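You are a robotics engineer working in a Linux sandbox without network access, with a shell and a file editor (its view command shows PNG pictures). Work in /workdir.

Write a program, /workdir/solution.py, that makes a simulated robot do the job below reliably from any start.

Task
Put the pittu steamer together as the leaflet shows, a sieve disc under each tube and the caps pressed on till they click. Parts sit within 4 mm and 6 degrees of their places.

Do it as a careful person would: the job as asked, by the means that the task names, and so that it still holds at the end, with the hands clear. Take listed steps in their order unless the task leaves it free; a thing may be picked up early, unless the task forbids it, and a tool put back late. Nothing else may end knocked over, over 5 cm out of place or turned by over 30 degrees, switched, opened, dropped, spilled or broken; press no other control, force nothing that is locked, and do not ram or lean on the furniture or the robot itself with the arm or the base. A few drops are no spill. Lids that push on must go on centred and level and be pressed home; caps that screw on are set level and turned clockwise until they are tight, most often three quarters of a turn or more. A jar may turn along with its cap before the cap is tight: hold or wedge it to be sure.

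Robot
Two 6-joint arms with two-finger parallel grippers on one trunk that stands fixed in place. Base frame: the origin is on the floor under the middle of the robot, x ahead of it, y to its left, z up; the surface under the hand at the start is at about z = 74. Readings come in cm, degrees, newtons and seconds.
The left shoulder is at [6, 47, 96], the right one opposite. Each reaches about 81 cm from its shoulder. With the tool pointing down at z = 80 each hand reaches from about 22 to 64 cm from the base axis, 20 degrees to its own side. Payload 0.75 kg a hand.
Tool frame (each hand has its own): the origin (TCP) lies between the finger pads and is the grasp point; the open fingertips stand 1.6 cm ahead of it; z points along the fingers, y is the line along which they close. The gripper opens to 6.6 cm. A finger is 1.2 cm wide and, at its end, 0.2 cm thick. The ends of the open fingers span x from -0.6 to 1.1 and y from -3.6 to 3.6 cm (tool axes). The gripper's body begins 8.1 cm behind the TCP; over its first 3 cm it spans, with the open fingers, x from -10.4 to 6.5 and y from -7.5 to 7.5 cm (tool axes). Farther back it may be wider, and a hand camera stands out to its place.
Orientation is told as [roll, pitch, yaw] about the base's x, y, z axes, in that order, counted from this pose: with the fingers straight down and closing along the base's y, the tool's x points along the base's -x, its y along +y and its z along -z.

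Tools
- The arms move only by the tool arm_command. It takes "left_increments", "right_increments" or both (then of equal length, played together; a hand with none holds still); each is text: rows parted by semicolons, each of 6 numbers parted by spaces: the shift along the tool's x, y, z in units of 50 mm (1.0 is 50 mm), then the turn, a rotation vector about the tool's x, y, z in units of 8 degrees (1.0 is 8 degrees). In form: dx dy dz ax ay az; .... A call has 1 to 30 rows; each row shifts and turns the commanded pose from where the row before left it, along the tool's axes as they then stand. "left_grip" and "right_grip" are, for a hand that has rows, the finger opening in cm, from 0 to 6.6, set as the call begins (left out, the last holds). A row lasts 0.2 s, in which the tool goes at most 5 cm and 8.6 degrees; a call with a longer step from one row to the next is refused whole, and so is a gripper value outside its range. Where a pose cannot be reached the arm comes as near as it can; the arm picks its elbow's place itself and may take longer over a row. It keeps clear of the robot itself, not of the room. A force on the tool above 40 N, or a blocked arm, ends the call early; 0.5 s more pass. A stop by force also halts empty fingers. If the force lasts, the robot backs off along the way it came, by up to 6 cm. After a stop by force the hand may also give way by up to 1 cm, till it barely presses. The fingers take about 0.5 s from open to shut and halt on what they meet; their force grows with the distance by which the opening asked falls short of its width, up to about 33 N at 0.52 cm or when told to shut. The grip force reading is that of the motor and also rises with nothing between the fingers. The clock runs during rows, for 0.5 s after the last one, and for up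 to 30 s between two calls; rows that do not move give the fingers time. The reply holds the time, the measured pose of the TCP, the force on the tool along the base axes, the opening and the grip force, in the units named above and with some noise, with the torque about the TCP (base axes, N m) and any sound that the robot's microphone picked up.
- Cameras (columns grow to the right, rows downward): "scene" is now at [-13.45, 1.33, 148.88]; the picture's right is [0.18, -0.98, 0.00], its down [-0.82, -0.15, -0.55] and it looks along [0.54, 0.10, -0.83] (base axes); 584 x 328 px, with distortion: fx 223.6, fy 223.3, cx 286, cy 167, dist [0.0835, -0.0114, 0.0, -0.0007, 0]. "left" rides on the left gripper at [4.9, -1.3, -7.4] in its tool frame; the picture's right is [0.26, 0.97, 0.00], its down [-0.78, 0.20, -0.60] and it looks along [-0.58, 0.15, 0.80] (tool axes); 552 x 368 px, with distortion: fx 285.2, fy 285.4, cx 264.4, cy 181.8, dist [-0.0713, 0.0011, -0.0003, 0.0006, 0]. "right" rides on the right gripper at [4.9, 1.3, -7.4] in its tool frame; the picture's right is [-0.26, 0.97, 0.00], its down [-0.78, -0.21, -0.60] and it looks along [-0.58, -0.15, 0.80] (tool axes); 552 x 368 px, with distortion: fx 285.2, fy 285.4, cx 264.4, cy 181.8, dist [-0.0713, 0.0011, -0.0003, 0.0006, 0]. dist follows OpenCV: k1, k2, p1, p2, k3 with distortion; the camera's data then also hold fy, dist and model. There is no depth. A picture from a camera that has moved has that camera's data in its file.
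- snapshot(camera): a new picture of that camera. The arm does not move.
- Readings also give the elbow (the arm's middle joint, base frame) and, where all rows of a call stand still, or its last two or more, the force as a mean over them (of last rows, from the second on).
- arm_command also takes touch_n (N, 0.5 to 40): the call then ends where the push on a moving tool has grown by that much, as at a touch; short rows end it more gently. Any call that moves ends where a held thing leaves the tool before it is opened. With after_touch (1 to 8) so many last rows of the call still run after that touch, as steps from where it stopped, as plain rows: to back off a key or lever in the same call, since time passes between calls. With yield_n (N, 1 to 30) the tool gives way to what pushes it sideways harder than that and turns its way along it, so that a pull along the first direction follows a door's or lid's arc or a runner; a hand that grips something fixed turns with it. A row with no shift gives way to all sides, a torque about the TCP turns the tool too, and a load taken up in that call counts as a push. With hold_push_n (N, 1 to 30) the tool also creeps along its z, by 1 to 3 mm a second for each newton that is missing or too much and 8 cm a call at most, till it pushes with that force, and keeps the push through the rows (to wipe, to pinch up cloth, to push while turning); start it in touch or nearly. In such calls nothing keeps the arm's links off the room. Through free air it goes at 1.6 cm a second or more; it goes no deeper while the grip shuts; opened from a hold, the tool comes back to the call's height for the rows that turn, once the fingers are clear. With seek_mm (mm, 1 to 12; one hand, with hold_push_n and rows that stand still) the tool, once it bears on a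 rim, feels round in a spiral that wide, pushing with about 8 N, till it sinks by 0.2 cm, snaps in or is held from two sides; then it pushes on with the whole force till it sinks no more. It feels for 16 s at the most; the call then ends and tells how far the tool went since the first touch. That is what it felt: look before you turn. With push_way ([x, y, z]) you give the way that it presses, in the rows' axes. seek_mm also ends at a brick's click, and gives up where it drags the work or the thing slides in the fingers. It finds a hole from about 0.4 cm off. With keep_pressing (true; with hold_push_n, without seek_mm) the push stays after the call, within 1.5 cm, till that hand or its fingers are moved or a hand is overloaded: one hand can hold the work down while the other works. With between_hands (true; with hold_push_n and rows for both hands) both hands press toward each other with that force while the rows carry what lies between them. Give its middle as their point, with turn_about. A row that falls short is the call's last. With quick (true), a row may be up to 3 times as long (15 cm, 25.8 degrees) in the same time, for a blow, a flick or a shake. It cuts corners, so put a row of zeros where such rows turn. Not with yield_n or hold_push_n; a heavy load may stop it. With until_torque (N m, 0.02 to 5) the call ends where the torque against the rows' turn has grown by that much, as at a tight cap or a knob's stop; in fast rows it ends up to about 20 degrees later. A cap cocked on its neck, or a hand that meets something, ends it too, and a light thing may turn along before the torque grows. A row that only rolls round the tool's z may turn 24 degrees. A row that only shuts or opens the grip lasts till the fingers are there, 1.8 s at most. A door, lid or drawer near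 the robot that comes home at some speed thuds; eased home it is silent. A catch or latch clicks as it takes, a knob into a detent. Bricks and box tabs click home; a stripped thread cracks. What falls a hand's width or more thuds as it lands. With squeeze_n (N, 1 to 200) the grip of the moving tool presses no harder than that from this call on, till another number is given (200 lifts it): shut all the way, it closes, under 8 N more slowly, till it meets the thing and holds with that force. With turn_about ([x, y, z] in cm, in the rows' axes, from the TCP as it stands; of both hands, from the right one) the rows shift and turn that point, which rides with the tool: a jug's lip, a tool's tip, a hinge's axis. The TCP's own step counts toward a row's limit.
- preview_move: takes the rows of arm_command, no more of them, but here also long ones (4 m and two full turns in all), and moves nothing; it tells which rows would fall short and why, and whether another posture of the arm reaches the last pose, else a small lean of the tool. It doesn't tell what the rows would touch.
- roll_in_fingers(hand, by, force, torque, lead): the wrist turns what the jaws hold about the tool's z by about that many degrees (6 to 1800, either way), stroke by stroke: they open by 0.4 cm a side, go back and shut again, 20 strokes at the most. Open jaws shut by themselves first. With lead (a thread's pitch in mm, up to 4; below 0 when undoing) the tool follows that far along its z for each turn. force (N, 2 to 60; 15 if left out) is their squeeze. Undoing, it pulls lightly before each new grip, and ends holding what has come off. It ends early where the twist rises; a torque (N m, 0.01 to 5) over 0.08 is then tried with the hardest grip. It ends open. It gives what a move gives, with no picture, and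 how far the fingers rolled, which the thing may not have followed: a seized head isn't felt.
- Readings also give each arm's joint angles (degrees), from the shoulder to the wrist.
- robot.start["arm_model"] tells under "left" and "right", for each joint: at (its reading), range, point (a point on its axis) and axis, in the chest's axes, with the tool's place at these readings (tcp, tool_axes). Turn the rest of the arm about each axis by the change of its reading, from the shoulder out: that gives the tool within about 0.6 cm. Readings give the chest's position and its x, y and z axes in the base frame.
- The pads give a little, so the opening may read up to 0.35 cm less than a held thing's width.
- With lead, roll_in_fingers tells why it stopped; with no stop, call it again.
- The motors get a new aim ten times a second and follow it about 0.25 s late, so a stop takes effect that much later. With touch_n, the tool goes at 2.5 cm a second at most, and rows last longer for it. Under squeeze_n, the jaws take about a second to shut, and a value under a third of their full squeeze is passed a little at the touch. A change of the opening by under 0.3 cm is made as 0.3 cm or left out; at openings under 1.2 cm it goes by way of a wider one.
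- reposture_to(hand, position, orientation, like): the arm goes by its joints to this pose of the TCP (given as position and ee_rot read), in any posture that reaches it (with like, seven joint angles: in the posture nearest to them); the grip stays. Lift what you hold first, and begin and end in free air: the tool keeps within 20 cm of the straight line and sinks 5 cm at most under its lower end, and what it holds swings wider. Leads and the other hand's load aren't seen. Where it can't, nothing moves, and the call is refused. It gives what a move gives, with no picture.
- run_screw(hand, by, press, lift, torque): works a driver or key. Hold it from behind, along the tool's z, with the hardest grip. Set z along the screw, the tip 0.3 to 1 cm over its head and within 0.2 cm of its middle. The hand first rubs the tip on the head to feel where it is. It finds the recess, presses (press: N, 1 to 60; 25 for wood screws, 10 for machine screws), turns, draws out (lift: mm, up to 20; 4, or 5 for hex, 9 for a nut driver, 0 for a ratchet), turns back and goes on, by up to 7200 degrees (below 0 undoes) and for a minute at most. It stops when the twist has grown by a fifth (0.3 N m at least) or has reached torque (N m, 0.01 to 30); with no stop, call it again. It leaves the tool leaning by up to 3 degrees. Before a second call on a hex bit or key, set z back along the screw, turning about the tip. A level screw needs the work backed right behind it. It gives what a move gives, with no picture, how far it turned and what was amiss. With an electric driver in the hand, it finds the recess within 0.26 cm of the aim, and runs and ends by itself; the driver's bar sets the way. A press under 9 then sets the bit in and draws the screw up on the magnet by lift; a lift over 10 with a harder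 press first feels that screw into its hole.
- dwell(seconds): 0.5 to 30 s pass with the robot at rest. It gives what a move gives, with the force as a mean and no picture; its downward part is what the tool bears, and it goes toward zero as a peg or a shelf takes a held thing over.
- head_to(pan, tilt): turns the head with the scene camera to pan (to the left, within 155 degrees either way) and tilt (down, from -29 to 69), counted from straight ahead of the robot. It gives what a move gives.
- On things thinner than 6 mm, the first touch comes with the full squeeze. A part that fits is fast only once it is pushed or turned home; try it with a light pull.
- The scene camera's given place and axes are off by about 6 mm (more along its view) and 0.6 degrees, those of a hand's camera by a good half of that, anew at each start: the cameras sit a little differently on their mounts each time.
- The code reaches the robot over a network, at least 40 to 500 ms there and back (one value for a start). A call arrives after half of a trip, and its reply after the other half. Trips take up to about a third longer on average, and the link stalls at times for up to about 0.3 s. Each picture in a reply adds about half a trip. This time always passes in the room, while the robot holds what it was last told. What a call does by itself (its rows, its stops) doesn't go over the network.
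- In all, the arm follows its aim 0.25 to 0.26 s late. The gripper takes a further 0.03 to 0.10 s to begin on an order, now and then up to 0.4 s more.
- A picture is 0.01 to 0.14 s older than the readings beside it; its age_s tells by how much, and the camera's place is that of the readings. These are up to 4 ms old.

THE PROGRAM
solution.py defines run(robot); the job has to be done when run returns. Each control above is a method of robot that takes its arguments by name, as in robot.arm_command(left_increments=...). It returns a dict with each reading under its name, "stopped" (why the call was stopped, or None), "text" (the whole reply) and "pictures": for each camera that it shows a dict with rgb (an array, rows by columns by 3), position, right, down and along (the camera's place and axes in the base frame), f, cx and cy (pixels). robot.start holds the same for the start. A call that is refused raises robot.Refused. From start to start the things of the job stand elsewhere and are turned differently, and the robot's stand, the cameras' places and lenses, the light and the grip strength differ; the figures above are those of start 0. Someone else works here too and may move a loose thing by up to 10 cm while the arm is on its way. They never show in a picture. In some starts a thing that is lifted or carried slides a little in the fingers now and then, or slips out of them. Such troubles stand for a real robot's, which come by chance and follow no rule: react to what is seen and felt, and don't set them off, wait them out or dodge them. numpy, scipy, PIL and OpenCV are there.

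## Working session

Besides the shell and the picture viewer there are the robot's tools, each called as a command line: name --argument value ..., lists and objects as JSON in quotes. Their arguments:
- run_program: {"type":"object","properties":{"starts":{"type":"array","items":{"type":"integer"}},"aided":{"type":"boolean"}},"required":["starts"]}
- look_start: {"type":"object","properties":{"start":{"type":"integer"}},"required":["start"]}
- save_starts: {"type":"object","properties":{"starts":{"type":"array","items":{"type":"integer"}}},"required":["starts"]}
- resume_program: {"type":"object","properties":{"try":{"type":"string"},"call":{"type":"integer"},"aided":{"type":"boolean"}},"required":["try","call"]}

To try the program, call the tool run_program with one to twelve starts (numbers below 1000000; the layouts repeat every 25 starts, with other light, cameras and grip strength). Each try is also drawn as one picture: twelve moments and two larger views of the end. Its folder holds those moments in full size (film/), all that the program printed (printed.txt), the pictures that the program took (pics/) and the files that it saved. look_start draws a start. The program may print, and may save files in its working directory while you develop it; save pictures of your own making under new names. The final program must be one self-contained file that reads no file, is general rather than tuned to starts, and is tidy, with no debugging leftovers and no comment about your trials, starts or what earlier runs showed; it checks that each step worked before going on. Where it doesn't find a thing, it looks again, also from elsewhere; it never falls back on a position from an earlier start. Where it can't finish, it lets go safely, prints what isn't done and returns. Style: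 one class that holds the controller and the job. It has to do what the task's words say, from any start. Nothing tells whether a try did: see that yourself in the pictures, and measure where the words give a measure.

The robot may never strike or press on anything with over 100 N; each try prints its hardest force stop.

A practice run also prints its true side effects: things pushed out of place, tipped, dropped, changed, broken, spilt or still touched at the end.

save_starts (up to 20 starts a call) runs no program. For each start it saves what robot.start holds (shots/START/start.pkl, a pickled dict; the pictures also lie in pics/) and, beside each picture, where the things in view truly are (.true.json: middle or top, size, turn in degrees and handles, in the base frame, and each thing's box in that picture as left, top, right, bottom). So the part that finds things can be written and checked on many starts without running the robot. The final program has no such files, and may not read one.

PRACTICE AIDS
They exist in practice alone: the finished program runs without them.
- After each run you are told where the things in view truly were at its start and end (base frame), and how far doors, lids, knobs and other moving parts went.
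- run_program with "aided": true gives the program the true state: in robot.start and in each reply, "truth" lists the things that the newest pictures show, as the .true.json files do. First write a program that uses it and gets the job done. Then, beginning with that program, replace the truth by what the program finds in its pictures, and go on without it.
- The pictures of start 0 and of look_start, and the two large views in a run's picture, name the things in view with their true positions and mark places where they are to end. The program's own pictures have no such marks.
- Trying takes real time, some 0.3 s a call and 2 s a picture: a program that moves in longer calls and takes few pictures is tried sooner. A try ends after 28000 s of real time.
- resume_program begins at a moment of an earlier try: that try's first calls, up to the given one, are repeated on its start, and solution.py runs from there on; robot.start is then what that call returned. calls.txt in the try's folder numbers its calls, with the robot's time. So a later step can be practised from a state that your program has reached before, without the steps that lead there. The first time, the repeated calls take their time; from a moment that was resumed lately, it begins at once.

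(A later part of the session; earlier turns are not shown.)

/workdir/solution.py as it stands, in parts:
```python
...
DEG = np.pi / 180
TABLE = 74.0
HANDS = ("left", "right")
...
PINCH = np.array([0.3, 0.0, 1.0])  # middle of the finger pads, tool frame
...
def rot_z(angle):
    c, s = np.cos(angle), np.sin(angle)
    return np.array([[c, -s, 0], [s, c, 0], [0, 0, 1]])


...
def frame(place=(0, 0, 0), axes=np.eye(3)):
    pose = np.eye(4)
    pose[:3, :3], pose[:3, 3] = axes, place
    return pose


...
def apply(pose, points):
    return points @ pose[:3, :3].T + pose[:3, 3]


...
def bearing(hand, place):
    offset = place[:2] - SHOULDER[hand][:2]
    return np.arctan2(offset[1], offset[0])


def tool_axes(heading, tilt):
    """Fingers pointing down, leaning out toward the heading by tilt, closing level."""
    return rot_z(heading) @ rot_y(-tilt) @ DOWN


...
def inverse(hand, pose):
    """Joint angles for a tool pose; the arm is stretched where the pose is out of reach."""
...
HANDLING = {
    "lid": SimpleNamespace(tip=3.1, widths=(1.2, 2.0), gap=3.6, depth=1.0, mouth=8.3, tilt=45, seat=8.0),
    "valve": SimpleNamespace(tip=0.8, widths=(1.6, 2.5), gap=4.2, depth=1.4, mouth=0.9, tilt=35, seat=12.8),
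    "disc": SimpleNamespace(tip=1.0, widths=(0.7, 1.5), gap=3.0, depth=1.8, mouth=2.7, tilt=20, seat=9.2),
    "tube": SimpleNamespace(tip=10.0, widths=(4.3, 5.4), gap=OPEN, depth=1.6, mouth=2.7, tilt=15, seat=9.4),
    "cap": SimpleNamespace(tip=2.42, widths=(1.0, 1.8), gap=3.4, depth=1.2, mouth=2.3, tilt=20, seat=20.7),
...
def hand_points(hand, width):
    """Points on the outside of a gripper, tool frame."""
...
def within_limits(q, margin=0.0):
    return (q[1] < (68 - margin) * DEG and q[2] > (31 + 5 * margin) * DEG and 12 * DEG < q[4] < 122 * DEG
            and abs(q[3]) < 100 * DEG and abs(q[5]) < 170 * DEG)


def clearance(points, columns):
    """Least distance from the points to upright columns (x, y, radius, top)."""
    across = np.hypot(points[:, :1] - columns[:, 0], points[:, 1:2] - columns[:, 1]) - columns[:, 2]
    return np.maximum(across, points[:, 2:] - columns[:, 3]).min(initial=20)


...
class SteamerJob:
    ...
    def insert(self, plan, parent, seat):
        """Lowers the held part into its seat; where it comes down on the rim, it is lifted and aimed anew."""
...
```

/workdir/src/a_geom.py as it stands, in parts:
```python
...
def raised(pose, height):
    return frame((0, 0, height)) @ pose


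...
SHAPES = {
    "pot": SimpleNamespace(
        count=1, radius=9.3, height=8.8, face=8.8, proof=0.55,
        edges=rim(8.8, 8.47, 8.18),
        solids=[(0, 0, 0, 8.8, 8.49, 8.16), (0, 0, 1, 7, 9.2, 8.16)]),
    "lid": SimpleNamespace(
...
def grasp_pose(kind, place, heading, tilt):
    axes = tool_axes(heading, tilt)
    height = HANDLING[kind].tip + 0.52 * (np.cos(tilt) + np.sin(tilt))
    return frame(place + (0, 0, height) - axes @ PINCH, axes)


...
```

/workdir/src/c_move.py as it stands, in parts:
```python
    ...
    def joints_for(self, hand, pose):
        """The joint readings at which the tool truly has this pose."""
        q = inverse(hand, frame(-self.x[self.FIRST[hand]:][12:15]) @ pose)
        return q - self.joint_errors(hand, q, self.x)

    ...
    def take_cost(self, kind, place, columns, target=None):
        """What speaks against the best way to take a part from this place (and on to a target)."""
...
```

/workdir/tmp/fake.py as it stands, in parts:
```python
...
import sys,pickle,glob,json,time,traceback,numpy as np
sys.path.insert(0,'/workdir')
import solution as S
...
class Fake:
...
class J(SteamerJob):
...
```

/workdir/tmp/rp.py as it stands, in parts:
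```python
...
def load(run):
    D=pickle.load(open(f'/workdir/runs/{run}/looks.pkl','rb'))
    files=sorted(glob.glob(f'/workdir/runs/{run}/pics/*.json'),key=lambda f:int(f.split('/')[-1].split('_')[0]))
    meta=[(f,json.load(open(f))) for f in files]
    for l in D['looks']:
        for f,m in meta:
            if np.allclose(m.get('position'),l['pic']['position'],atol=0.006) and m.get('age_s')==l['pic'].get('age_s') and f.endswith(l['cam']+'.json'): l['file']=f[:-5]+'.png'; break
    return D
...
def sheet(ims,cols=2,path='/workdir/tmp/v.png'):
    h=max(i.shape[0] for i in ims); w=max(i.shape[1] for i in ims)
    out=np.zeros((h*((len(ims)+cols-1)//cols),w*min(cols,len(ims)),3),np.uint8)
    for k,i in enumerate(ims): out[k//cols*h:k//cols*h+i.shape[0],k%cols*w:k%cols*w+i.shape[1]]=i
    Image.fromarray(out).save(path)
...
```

```bash
cd /workdir/tmp; cat > reach.py <<'E'
import sys,pickle,numpy as np
sys.path.insert(0,'/workdir')
from solution import *
L=pickle.load(open('layouts.pkl','rb'))
GAP=dict(valve=3.4,disc=2.4,cap=2.8,tube=6.6)
def gp(kind,place,heading,tilt,roll):
    axes=tool_axes(heading,tilt)@rot_z(roll)
    h=HANDLING[kind].tip+0.52*(np.cos(tilt)+np.sin(tilt))
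    return frame(place+(0,0,h)-axes@PINCH,axes)
for l in range(25):
    pot=next(np.array(k[1]) for k in L[l] if k[0]=='pot')
    cols=np.array([(0,0,500,TABLE-.3),(*pot,9.2,81),(*pot,8.5,82.8)])
    leaf=[t['centre'] for k,t in L[l].items() if k[0]=='leaflet']
    seen=[]
    for kind,at in L[l]:
        if kind not in GAP or any(np.hypot(*np.subtract(at,s))<1 for s in seen): continue
        seen.append(at); place=np.r_[at,TABLE]; best={}
        for h in HANDS:
            pts=hand_points(h,GAP[kind])
            for tilt in range(0,81 if kind=='tube' else 56,5):
                for sw in (-45,-30,-15,0,15,30,45):
                    for roll in (0,-20,20,-40,40,-60,60,-90,90,-120,120,180):
                        pose=gp(kind,place,bearing(h,place)+sw*DEG,tilt*DEG,roll*DEG)
                        q=inverse(h,pose)
                        if not within_limits(q,1): continue
                        skew=np.degrees(np.arcsin(abs(pose[2,1])))
                        c=min(2,clearance(apply(pose,pts[8*0:])[:],cols[1:]),(apply(pose,pts[24:])[:,2]-TABLE).min())
                        for m in (1,10,20,35):
                            if skew<m and c>best.get(m,(-9,))[0]: best[m]=(round(float(c),1),h[0],tilt,sw,roll)
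                if best.get(1,(0,))[0]>=2: break
            if best.get(1,(0,))[0]>=2: break
        if best.get(1,(0,))[0]<1.2 or best[1][2]>45: print(l,kind,at,'pot',pot,best,flush=True)
E
timeout 550 python3 reach.py
```

```text
1 tube (64.7, 0.9) pot [49.  14.5] {1: (2.0, 'l', 50, 0, 0), 10: (2.0, 'l', 50, 0, 0), 20: (2.0, 'l', 50, 0, 0), 35: (2.0, 'l', 50, 0, 0)}
1 cap (64.0, 10.1) pot [49.  14.5] {1: (-0.5, 'l', 35, -30, 0), 10: (-0.5, 'l', 35, -30, 0), 20: (-0.5, 'l', 35, -30, 0), 35: (-0.5, 'l', 35, -30, 0)}
2 tube (60.2, -3.7) pot [44.2 10.2] {1: (2.0, 'l', 50, -15, 0), 10: (2.0, 'l', 50, -15, 0), 20: (2.0, 'l', 50, -15, 0), 35: (2.0, 'l', 50, -15, 0)}
3 cap (61.0, 5.6) pot [46.1 14.4] {1: (-0.5, 'l', 30, 15, 0), 10: (-0.1, 'l', 30, 15, -20), 20: (-0.0, 'l', 30, 0, -40), 35: (-0.0, 'l', 30, -15, -60)}
8 tube (61.5, -1.6) pot [44.   9.5] {1: (2.0, 'l', 50, -15, 0), 10: (2.0, 'l', 50, -15, 0), 20: (2.0, 'l', 50, -15, 0), 35: (2.0, 'l', 50, -15, 0)}
9 valve (57.4, 7.0) pot [44.   4.5] {20: (-0.0, 'l', 20, -30, -120), 35: (1.4, 'l', 30, -45, 60), 1: (-1.0, 'l', 40, -45, 0), 10: (-1.0, 'l', 40, -45, 0)}
10 tube (61.8, -3.7) pot [41.6 21.6] {1: (2.0, 'l', 55, -15, 0), 10: (2.0, 'l', 55, -15, 0), 20: (2.0, 'l', 55, -15, 0), 35: (2.0, 'l', 55, -15, 0)}
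11 tube (52.4, -11.7) pot [46.5  5.8] {1: (2.0, 'l', 55, 15, 0), 10: (2.0, 'l', 55, 15, 0), 20: (2.0, 'l', 50, 0, -20), 35: (2.0, 'l', 50, 0, -20)}
11 disc (60.9, 2.2) pot [46.5  5.8] {20: (-2.5, 'l', 40, -15, 180), 35: (-2.1, 'l', 40, 0, -60), 1: (-2.5, 'l', 40, -15, 180), 10: (-2.5, 'l', 40, -15, 180)}
12 tube (56.2, -7.8) pot [45.8 11. ] {20: (2.0, 'l', 50, -15, 20), 35: (2.0, 'l', 50, -15, 20), 1: (2.0, 'l', 50, 0, 0), 10: (2.0, 'l', 50, 0, 0)}
13 tube (69.7, -7.2) pot [46.  -4.4] {1: (2.0, 'r', 55, -15, 0), 10: (2.0, 'r', 55, -15, 0), 20: (2.0, 'r', 55, -15, 0), 35: (2.0, 'r', 55, -15, 0)}
15 disc (62.9, 5.7) pot [44.   9.5] {35: (0.7, 'l', 35, 0, -60), 1: (-0.4, 'l', 40, -15, 0), 10: (-0.4, 'l', 40, -15, 0), 20: (-0.2, 'l', 40, -15, -20)}
15 tube (52.0, -11.6) pot [44.   9.5] {1: (2.0, 'l', 50, 0, 0), 10: (2.0, 'l', 50, 0, 0), 20: (2.0, 'l', 50, 0, 0), 35: (2.0, 'l', 50, 0, 0)}
15 tube (60.4, -7.3) pot [44.   9.5] {1: (2.0, 'l', 60, 0, 0), 10: (2.0, 'l', 60, 0, 0), 20: (2.0, 'l', 60, 0, 0), 35: (2.0, 'l', 60, 0, 0)}
18 tube (51.7, -13.4) pot [43.3  9.1] {1: (2.0, 'l', 55, 0, 0), 10: (2.0, 'l', 55, 0, 0), 20: (2.0, 'l', 55, 0, 0), 35: (2.0, 'l', 55, 0, 0)}
19 tube (66.3, 0.0) pot [48.7 14. ] {35: (2.0, 'l', 60, 0, 0), 1: (2.0, 'l', 60, 0, 0), 10: (2.0, 'l', 60, 0, 0), 20: (2.0, 'l', 60, 0, 0)}
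21 disc (59.1, 1.3) pot [44.   9.5] {35: (1.6, 'r', 50, 15, 20), 1: (1.5, 'r', 50, 15, 0), 10: (1.5, 'r', 50, 15, 0), 20: (1.6, 'r', 50, 15, 20)}
21 tube (53.1, -10.5) pot [44.   9.5] {20: (2.0, 'l', 50, -15, 20), 35: (2.0, 'l', 50, -15, 20), 1: (2.0, 'l', 50, 0, 0), 10: (2.0, 'l', 50, 0, 0)}
22 tube (61.0, -5.2) pot [48.8 15.4] {1: (2.0, 'l', 55, 0, 0), 10: (2.0, 'l', 55, 0, 0), 20: (2.0, 'l', 55, 0, 0), 35: (2.0, 'l', 55, 0, 0)}
22 cap (65.0, 3.4) pot [48.8 15.4] {1: (-0.6, 'l', 50, 0, 0), 10: (-0.6, 'l', 50, 0, 0), 20: (-0.2, 'l', 50, 0, -20), 35: (-0.2, 'l', 50, 0, -20)}
24 cap (29.8, -22.3) pot [44.   9.5] {1: (2.0, 'l', 50, 0, 0), 10: (2.0, 'l', 50, 0, 0), 20: (2.0, 'l', 50, 0, 0), 35: (2.0, 'l', 50, 0, 0)}
```

View /workdir/start0/pics/000_scene.png

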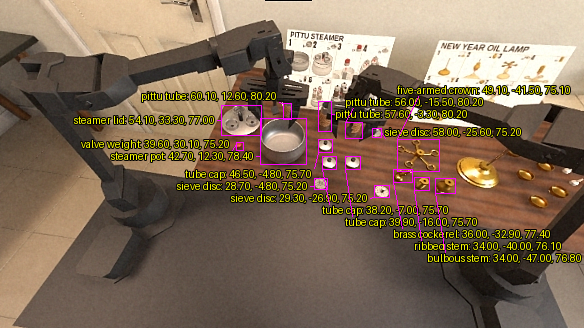

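```bash
cd /workdir; python3 - <<'E'
import json
d=json.load(open('shots/0/pics/000_scene.true.json'))
print({k:v for k,v in d.items() if k!='things'})
for t in d['things'][:3]: print(t)
E
ls start0 start0/pics; ls tmp/*.png | head -30
```

```text
{'time_s': 0.0}
{'name': 'steamer pot', 'centre': [42.7, 12.3, 78.4], 'size': [18.6, 18.6, 8.8], 'yaw': 88.0, 'tilt': 0, 'foot_top_z': [74.0, 82.8], 'box': [260, 118, 306, 164]}
{'name': 'steamer lid', 'centre': [54.1, 33.3, 77.0], 'size': [17.6, 17.6, 6.0], 'yaw': 175.0, 'tilt': 0, 'foot_top_z': [74.0, 80.0], 'box': [221, 105, 261, 135]}
{'name': 'valve weight', 'centre': [39.6, 30.1, 75.2], 'size': [2.2, 2.2, 2.4], 'yaw': 85.0, 'tilt': 0, 'foot_top_z': [74.0, 76.4], 'box': [236, 142, 243, 150]}
start0:
pics

start0/pics:
000_left.json
000_left.png
000_right.json
000_right.png
000_scene.json
000_scene.png
tmp/m0.png
tmp/m1.png
tmp/v.png
tmp/v2.png
tmp/v3.png
```

```bash
cd /workdir/tmp; cat > shift.py <<'E'
from fake import *
np.set_printoptions(precision=1,suppress=True,linewidth=200)
L=pickle.load(open('layouts.pkl','rb'))
HANDLING['valve'].gap=3.8
for l,kind,at in ((1,'cap',(64,10.1)),(3,'cap',(61,5.6)),(9,'valve',(57.4,7)),(11,'disc',(60.9,2.2)),(15,'disc',(62.9,5.7)),(21,'disc',(59.1,1.3)),(22,'cap',(65,3.4))):
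    r=Fake(); j=J(r)
    pot=next(np.array(k[1]) for k in L[l] if k[0]=='pot'); place=np.r_[at,TABLE]
    for variant in ('pot','lid'):
        others=np.array([(*k[1],SHAPES[k[0]].radius) for k in L[l] if k[0] in SHAPES and k[0]!='pot' and (variant=='pot' or k[0]!='lid')])
        o=[]
        for d in (4.5,6,8,10,12):
            best=(np.inf,0,0)
            for a in range(0,360,20):
                v=d*np.array([np.cos(a*DEG),np.sin(a*DEG)])
                gap=min((np.hypot(*(pot+t*v-others[:,:2]).T)-others[:,2]-9.3).min() for t in (.3,.6,1))
                if gap<0.8: continue
                c=pot+v
                cols=[(0,0,500,TABLE-.3),(*c,9.2,81),(*c,8.5,82.8)]+([(*c,8.8,83.1),(*c,7.9,85),(*c,.9,88)] if variant=='lid' else [])
                best=min(best,(round(float(j.take_cost(kind,place,np.array(cols))),1),a,round(float(gap),1)))
            o.append((d,best))
        print(l,kind,variant,o,flush=True)
E
timeout 550 python3 shift.py
```

```text
1 cap pot [(4.5, (3.6, 160, 2.1)), (6, (3.1, 180, 1.8)), (8, (3.0, 200, 1.2)), (10, (inf, 0, 0)), (12, (inf, 0, 0))]
1 cap lid [(4.5, (5.1, 160, 2.1)), (6, (3.2, 180, 1.8)), (8, (3.0, 200, 1.2)), (10, (3.0, 100, 2.3)), (12, (3.0, 80, 4.3))]
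3 cap pot [(4.5, (3.0, 120, 2.8)), (6, (3.0, 120, 2.0)), (8, (3.0, 120, 1.2)), (10, (3.0, 220, 1.8)), (12, (3.0, 220, 1.8))]
3 cap lid [(4.5, (3.0, 140, 3.3)), (6, (3.0, 100, 5.5)), (8, (3.0, 80, 4.0)), (10, (3.0, 80, 4.1)), (12, (3.0, 80, 4.0))]
9 valve pot [(4.5, (7.0, 140, 1.1)), (6, (10.1, 120, 2.7)), (8, (7.6, 120, 1.9)), (10, (3.6, 120, 1.4)), (12, (3.6, 120, 1.0))]
9 valve lid [(4.5, (7.8, 140, 1.1)), (6, (inf, 0, 0)), (8, (9.3, 120, 2.7)), (10, (3.8, 120, 2.7)), (12, (3.6, 120, 2.7))]
11 disc pot [(4.5, (inf, 0, 0)), (6, (inf, 0, 0)), (8, (6.9, 200, 1.8)), (10, (5.0, 220, 2.3)), (12, (5.0, 220, 1.4))]
11 disc lid [(4.5, (inf, 0, 0)), (6, (inf, 0, 0)), (8, (7.2, 200, 1.8)), (10, (5.1, 220, 2.3)), (12, (5.0, 220, 1.4))]
15 disc pot [(4.5, (5.5, 120, 2.6)), (6, (5.2, 120, 1.8)), (8, (5.0, 120, 1.0)), (10, (inf, 0, 0)), (12, (inf, 0, 0))]
15 disc lid [(4.5, (5.8, 140, 1.2)), (6, (5.5, 120, 2.6)), (8, (5.0, 120, 2.6)), (10, (5.0, 120, 2.5)), (12, (5.0, 100, 3.2))]
21 disc pot [(4.5, (5.5, 60, 1.1)), (6, (4.5, 140, 1.0)), (8, (inf, 0, 0)), (10, (inf, 0, 0)), (12, (inf, 0, 0))]
21 disc lid [(4.5, (5.5, 60, 1.1)), (6, (5.5, 80, 2.2)), (8, (4.5, 120, 2.6)), (10, (4.5, 100, 3.6)), (12, (4.5, 80, 2.1))]
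22 cap pot [(4.5, (inf, 0, 0)), (6, (inf, 0, 0)), (8, (inf, 0, 0)), (10, (inf, 0, 0)), (12, (inf, 0, 0))]
22 cap lid [(4.5, (inf, 0, 0)), (6, (inf, 0, 0)), (8, (inf, 0, 0)), (10, (inf, 0, 0)), (12, (inf, 0, 0))]
```

```bash
cd /workdir/tmp; cat > lay2.py <<'E'
from rp import *
L=pickle.load(open('layouts.pkl','rb')); ims=[]; k=5
for l in map(int,sys.argv[1:]):
    im=np.full((66*k,100*k,3),60,np.uint8); P=lambda x,y:(int((58-y)*k),int((84-x)*k))
    for (kind,at),t in L[l].items():
        if kind in S.SHAPES: cv2.circle(im,P(*at),int(S.SHAPES[kind].radius*k),(255,255,255),1); cv2.putText(im,kind[:2],P(at[0]-1,at[1]+2),0,0.4,(255,255,0),1)
        elif kind=='leaflet': cv2.line(im,P(at[0]-9,at[1]-22),P(at[0]-9,at[1]+22),(255,0,0),2)
    for r in (55,65,73):
        for y in (47,-47): cv2.circle(im,P(6,y),r*k,(0,120,0),1)
    cv2.putText(im,str(l),(5,15),0,0.5,(255,255,255),1); ims.append(im)
sheet(ims,3)
E
python3 lay2.py 1 3 9 11 15 21 22 19 17
```

```text
(no output)
```

View /workdir/tmp/v.png

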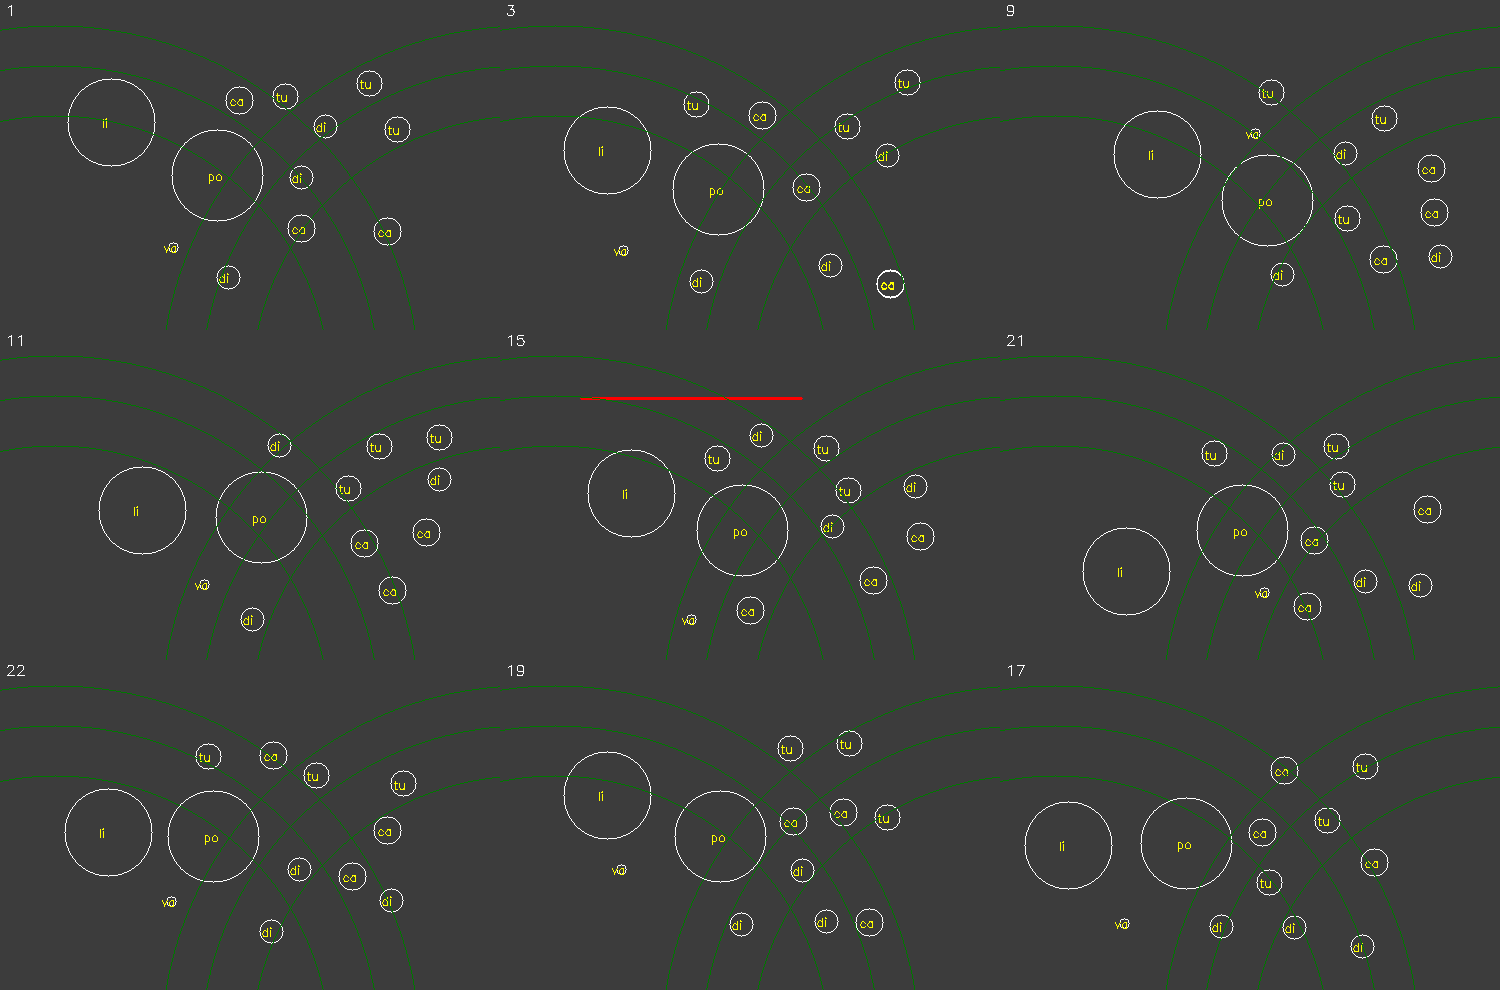

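```bash
cd /workdir/tmp; cat > t.py <<'E'
from fake import *
np.set_printoptions(precision=1,suppress=True,linewidth=200)
j=J(Fake()); cols=np.array([(0,0,500,TABLE-.3)])
for kind,D in (('cap',71),('cap',72),('cap',73.4),('cap',75),('disc',71),('disc',73),('tube',74),('tube',76),('tube',78)):
    place=np.array([6+D,47,74]); print(kind,D)
    for tilt in range(40,76,5):
        pose=grasp_pose(kind,place,0,tilt*DEG); P=apply(pose,hand_points('left',3.4))
        print('  ',tilt,j.joints_for('left',pose)[1:3]/DEG,j.joints_for('left',raised(pose,2.5))[1:3]/DEG,round(P[24*0+24:,2].min()-74,1),end=';')
    print()
E
python3 t.py
```

```text
cap 71
   40 [64.1 46.1] [61.4 46.4] 4.5;   45 [61.7 53.5] [58.9 54.1] 3.7;   50 [60.4 59.1] [57.4 60. ] 2.9;   55 [59.9 63.5] [56.7 64.5] 2.1;   60 [60.  66.8] [56.7 68.1] 1.3;   65 [60.7 69.1] [57.3 70.7] 0.5;   70 [62.  70.5] [58.4 72.4] -0.3;   75 [63.8 71.1] [60.  73.2] -1.0;
cap 72
   40 [67.5 39.1] [64.9 39.5] 4.5;   45 [64.4 47.9] [61.6 48.6] 3.7;   50 [62.7 54.3] [59.7 55.2] 2.9;   55 [61.9 59.1] [58.8 60.2] 2.1;   60 [61.9 62.6] [58.6 64. ] 1.3;   65 [62.5 65.1] [59.1 66.8] 0.5;   70 [63.7 66.7] [60.1 68.6] -0.3;   75 [65.4 67.3] [61.6 69.5] -1.0;
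cap 73.4
   40 [74.9 24.1] [72. 25.] 4.5;   45 [69.1 38.3] [66.2 39.1] 3.7;   50 [66.5 46.4] [63.5 47.4] 2.9;   55 [65.2 52.1] [62.1 53.3] 2.1;   60 [64.9 56.2] [61.6 57.7] 1.3;   65 [65.2 59.1] [61.8 60.8] 0.5;   70 [66.3 60.8] [62.7 62.9] -0.3;   75 [67.8 61.5] [64.1 63.9] -1.0;
cap 75
   40 [81.2 11.2] [78.8 11.2] 4.5;   45 [79.4 17.2] [75.5 20.3] 3.7;   50 [72.3 34.4] [69.1 35.9] 2.9;   55 [69.8 42.4] [66.6 43.9] 2.1;   60 [68.9 47.6] [65.5 49.3] 1.3;   65 [68.9 51.1] [65.4 53.1] 0.5;   70 [69.7 53.2] [66.  55.5] -0.3;   75 [71.1 54.1] [67.3 56.8] -1.0;
disc 71
   40 [65.7 45.6] [62.9 46.3] 3.1;   45 [63.4 52.9] [60.5 53.8] 2.3;   50 [62.2 58.4] [59.1 59.6] 1.5;   55 [61.7 62.7] [58.5 64. ] 0.7;   60 [62.  65.8] [58.6 67.4] -0.1;   65 [62.8 68. ] [59.2 69.8] -0.9;   70 [64.1 69.3] [60.4 71.4] -1.7;   75 [66.  69.6] [62.1 72.1] -2.5;
disc 73
   40 [74.  28.7] [70.9 30.1] 3.1;   45 [69.4 40.5] [66.3 41.8] 2.3;   50 [67.1 47.9] [64.  49.3] 1.5;   55 [66.1 53.2] [62.8 54.8] 0.7;   60 [65.9 57. ] [62.5 58.8] -0.1;   65 [66.5 59.6] [62.9 61.7] -0.9;   70 [67.6 61.2] [63.9 63.5] -1.7;   75 [69.3 61.7] [65.4 64.3] -2.5;
tube 74
   40 [74.1 11.2] [71.7 11.2] 12.1;   45 [64.4 32.9] [63.1 30.7] 11.3;   50 [60.3 43.6] [58.4 42.5] 10.5;   55 [58.2 50.8] [55.9 50.3] 9.7;   60 [57.1 56.2] [54.6 56. ] 8.9;   65 [56.8 60.1] [54.2 60.3] 8.1;   70 [57.3 62.9] [54.4 63.4] 7.3;   75 [58.3 64.7] [55.2 65.5] 6.5;
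tube 76
   40 [74.2 11.2] [72.  11.2] 12.1;   45 [75.2 11.2] [72.9 11.2] 11.3;   50 [69.9 24.5] [68.9 21.7] 10.5;   55 [64.8 37.5] [62.8 36.7] 9.7;   60 [62.6 44.9] [60.3 44.7] 8.9;   65 [61.8 49.9] [59.2 50.2] 8.1;   70 [61.8 53.4] [59. 54.] 7.3;   75 [62.6 55.6] [59.6 56.6] 6.5;
tube 78
   40 [74.4 11.2] [72.2 11.2] 12.1;   45 [75.4 11.2] [73.1 11.2] 11.3;   50 [76.5 11.2] [74.2 11.2] 10.5;   55 [77.8 11.2] [75.5 11.2] 9.7;   60 [71.3 27.3] [69.1 26.9] 8.9;   65 [68.5 36.1] [66.  36.5] 8.1;   70 [67.7 41.2] [64.9 42. ] 7.3;   75 [68.  44.2] [64.9 45.4] 6.5;
```

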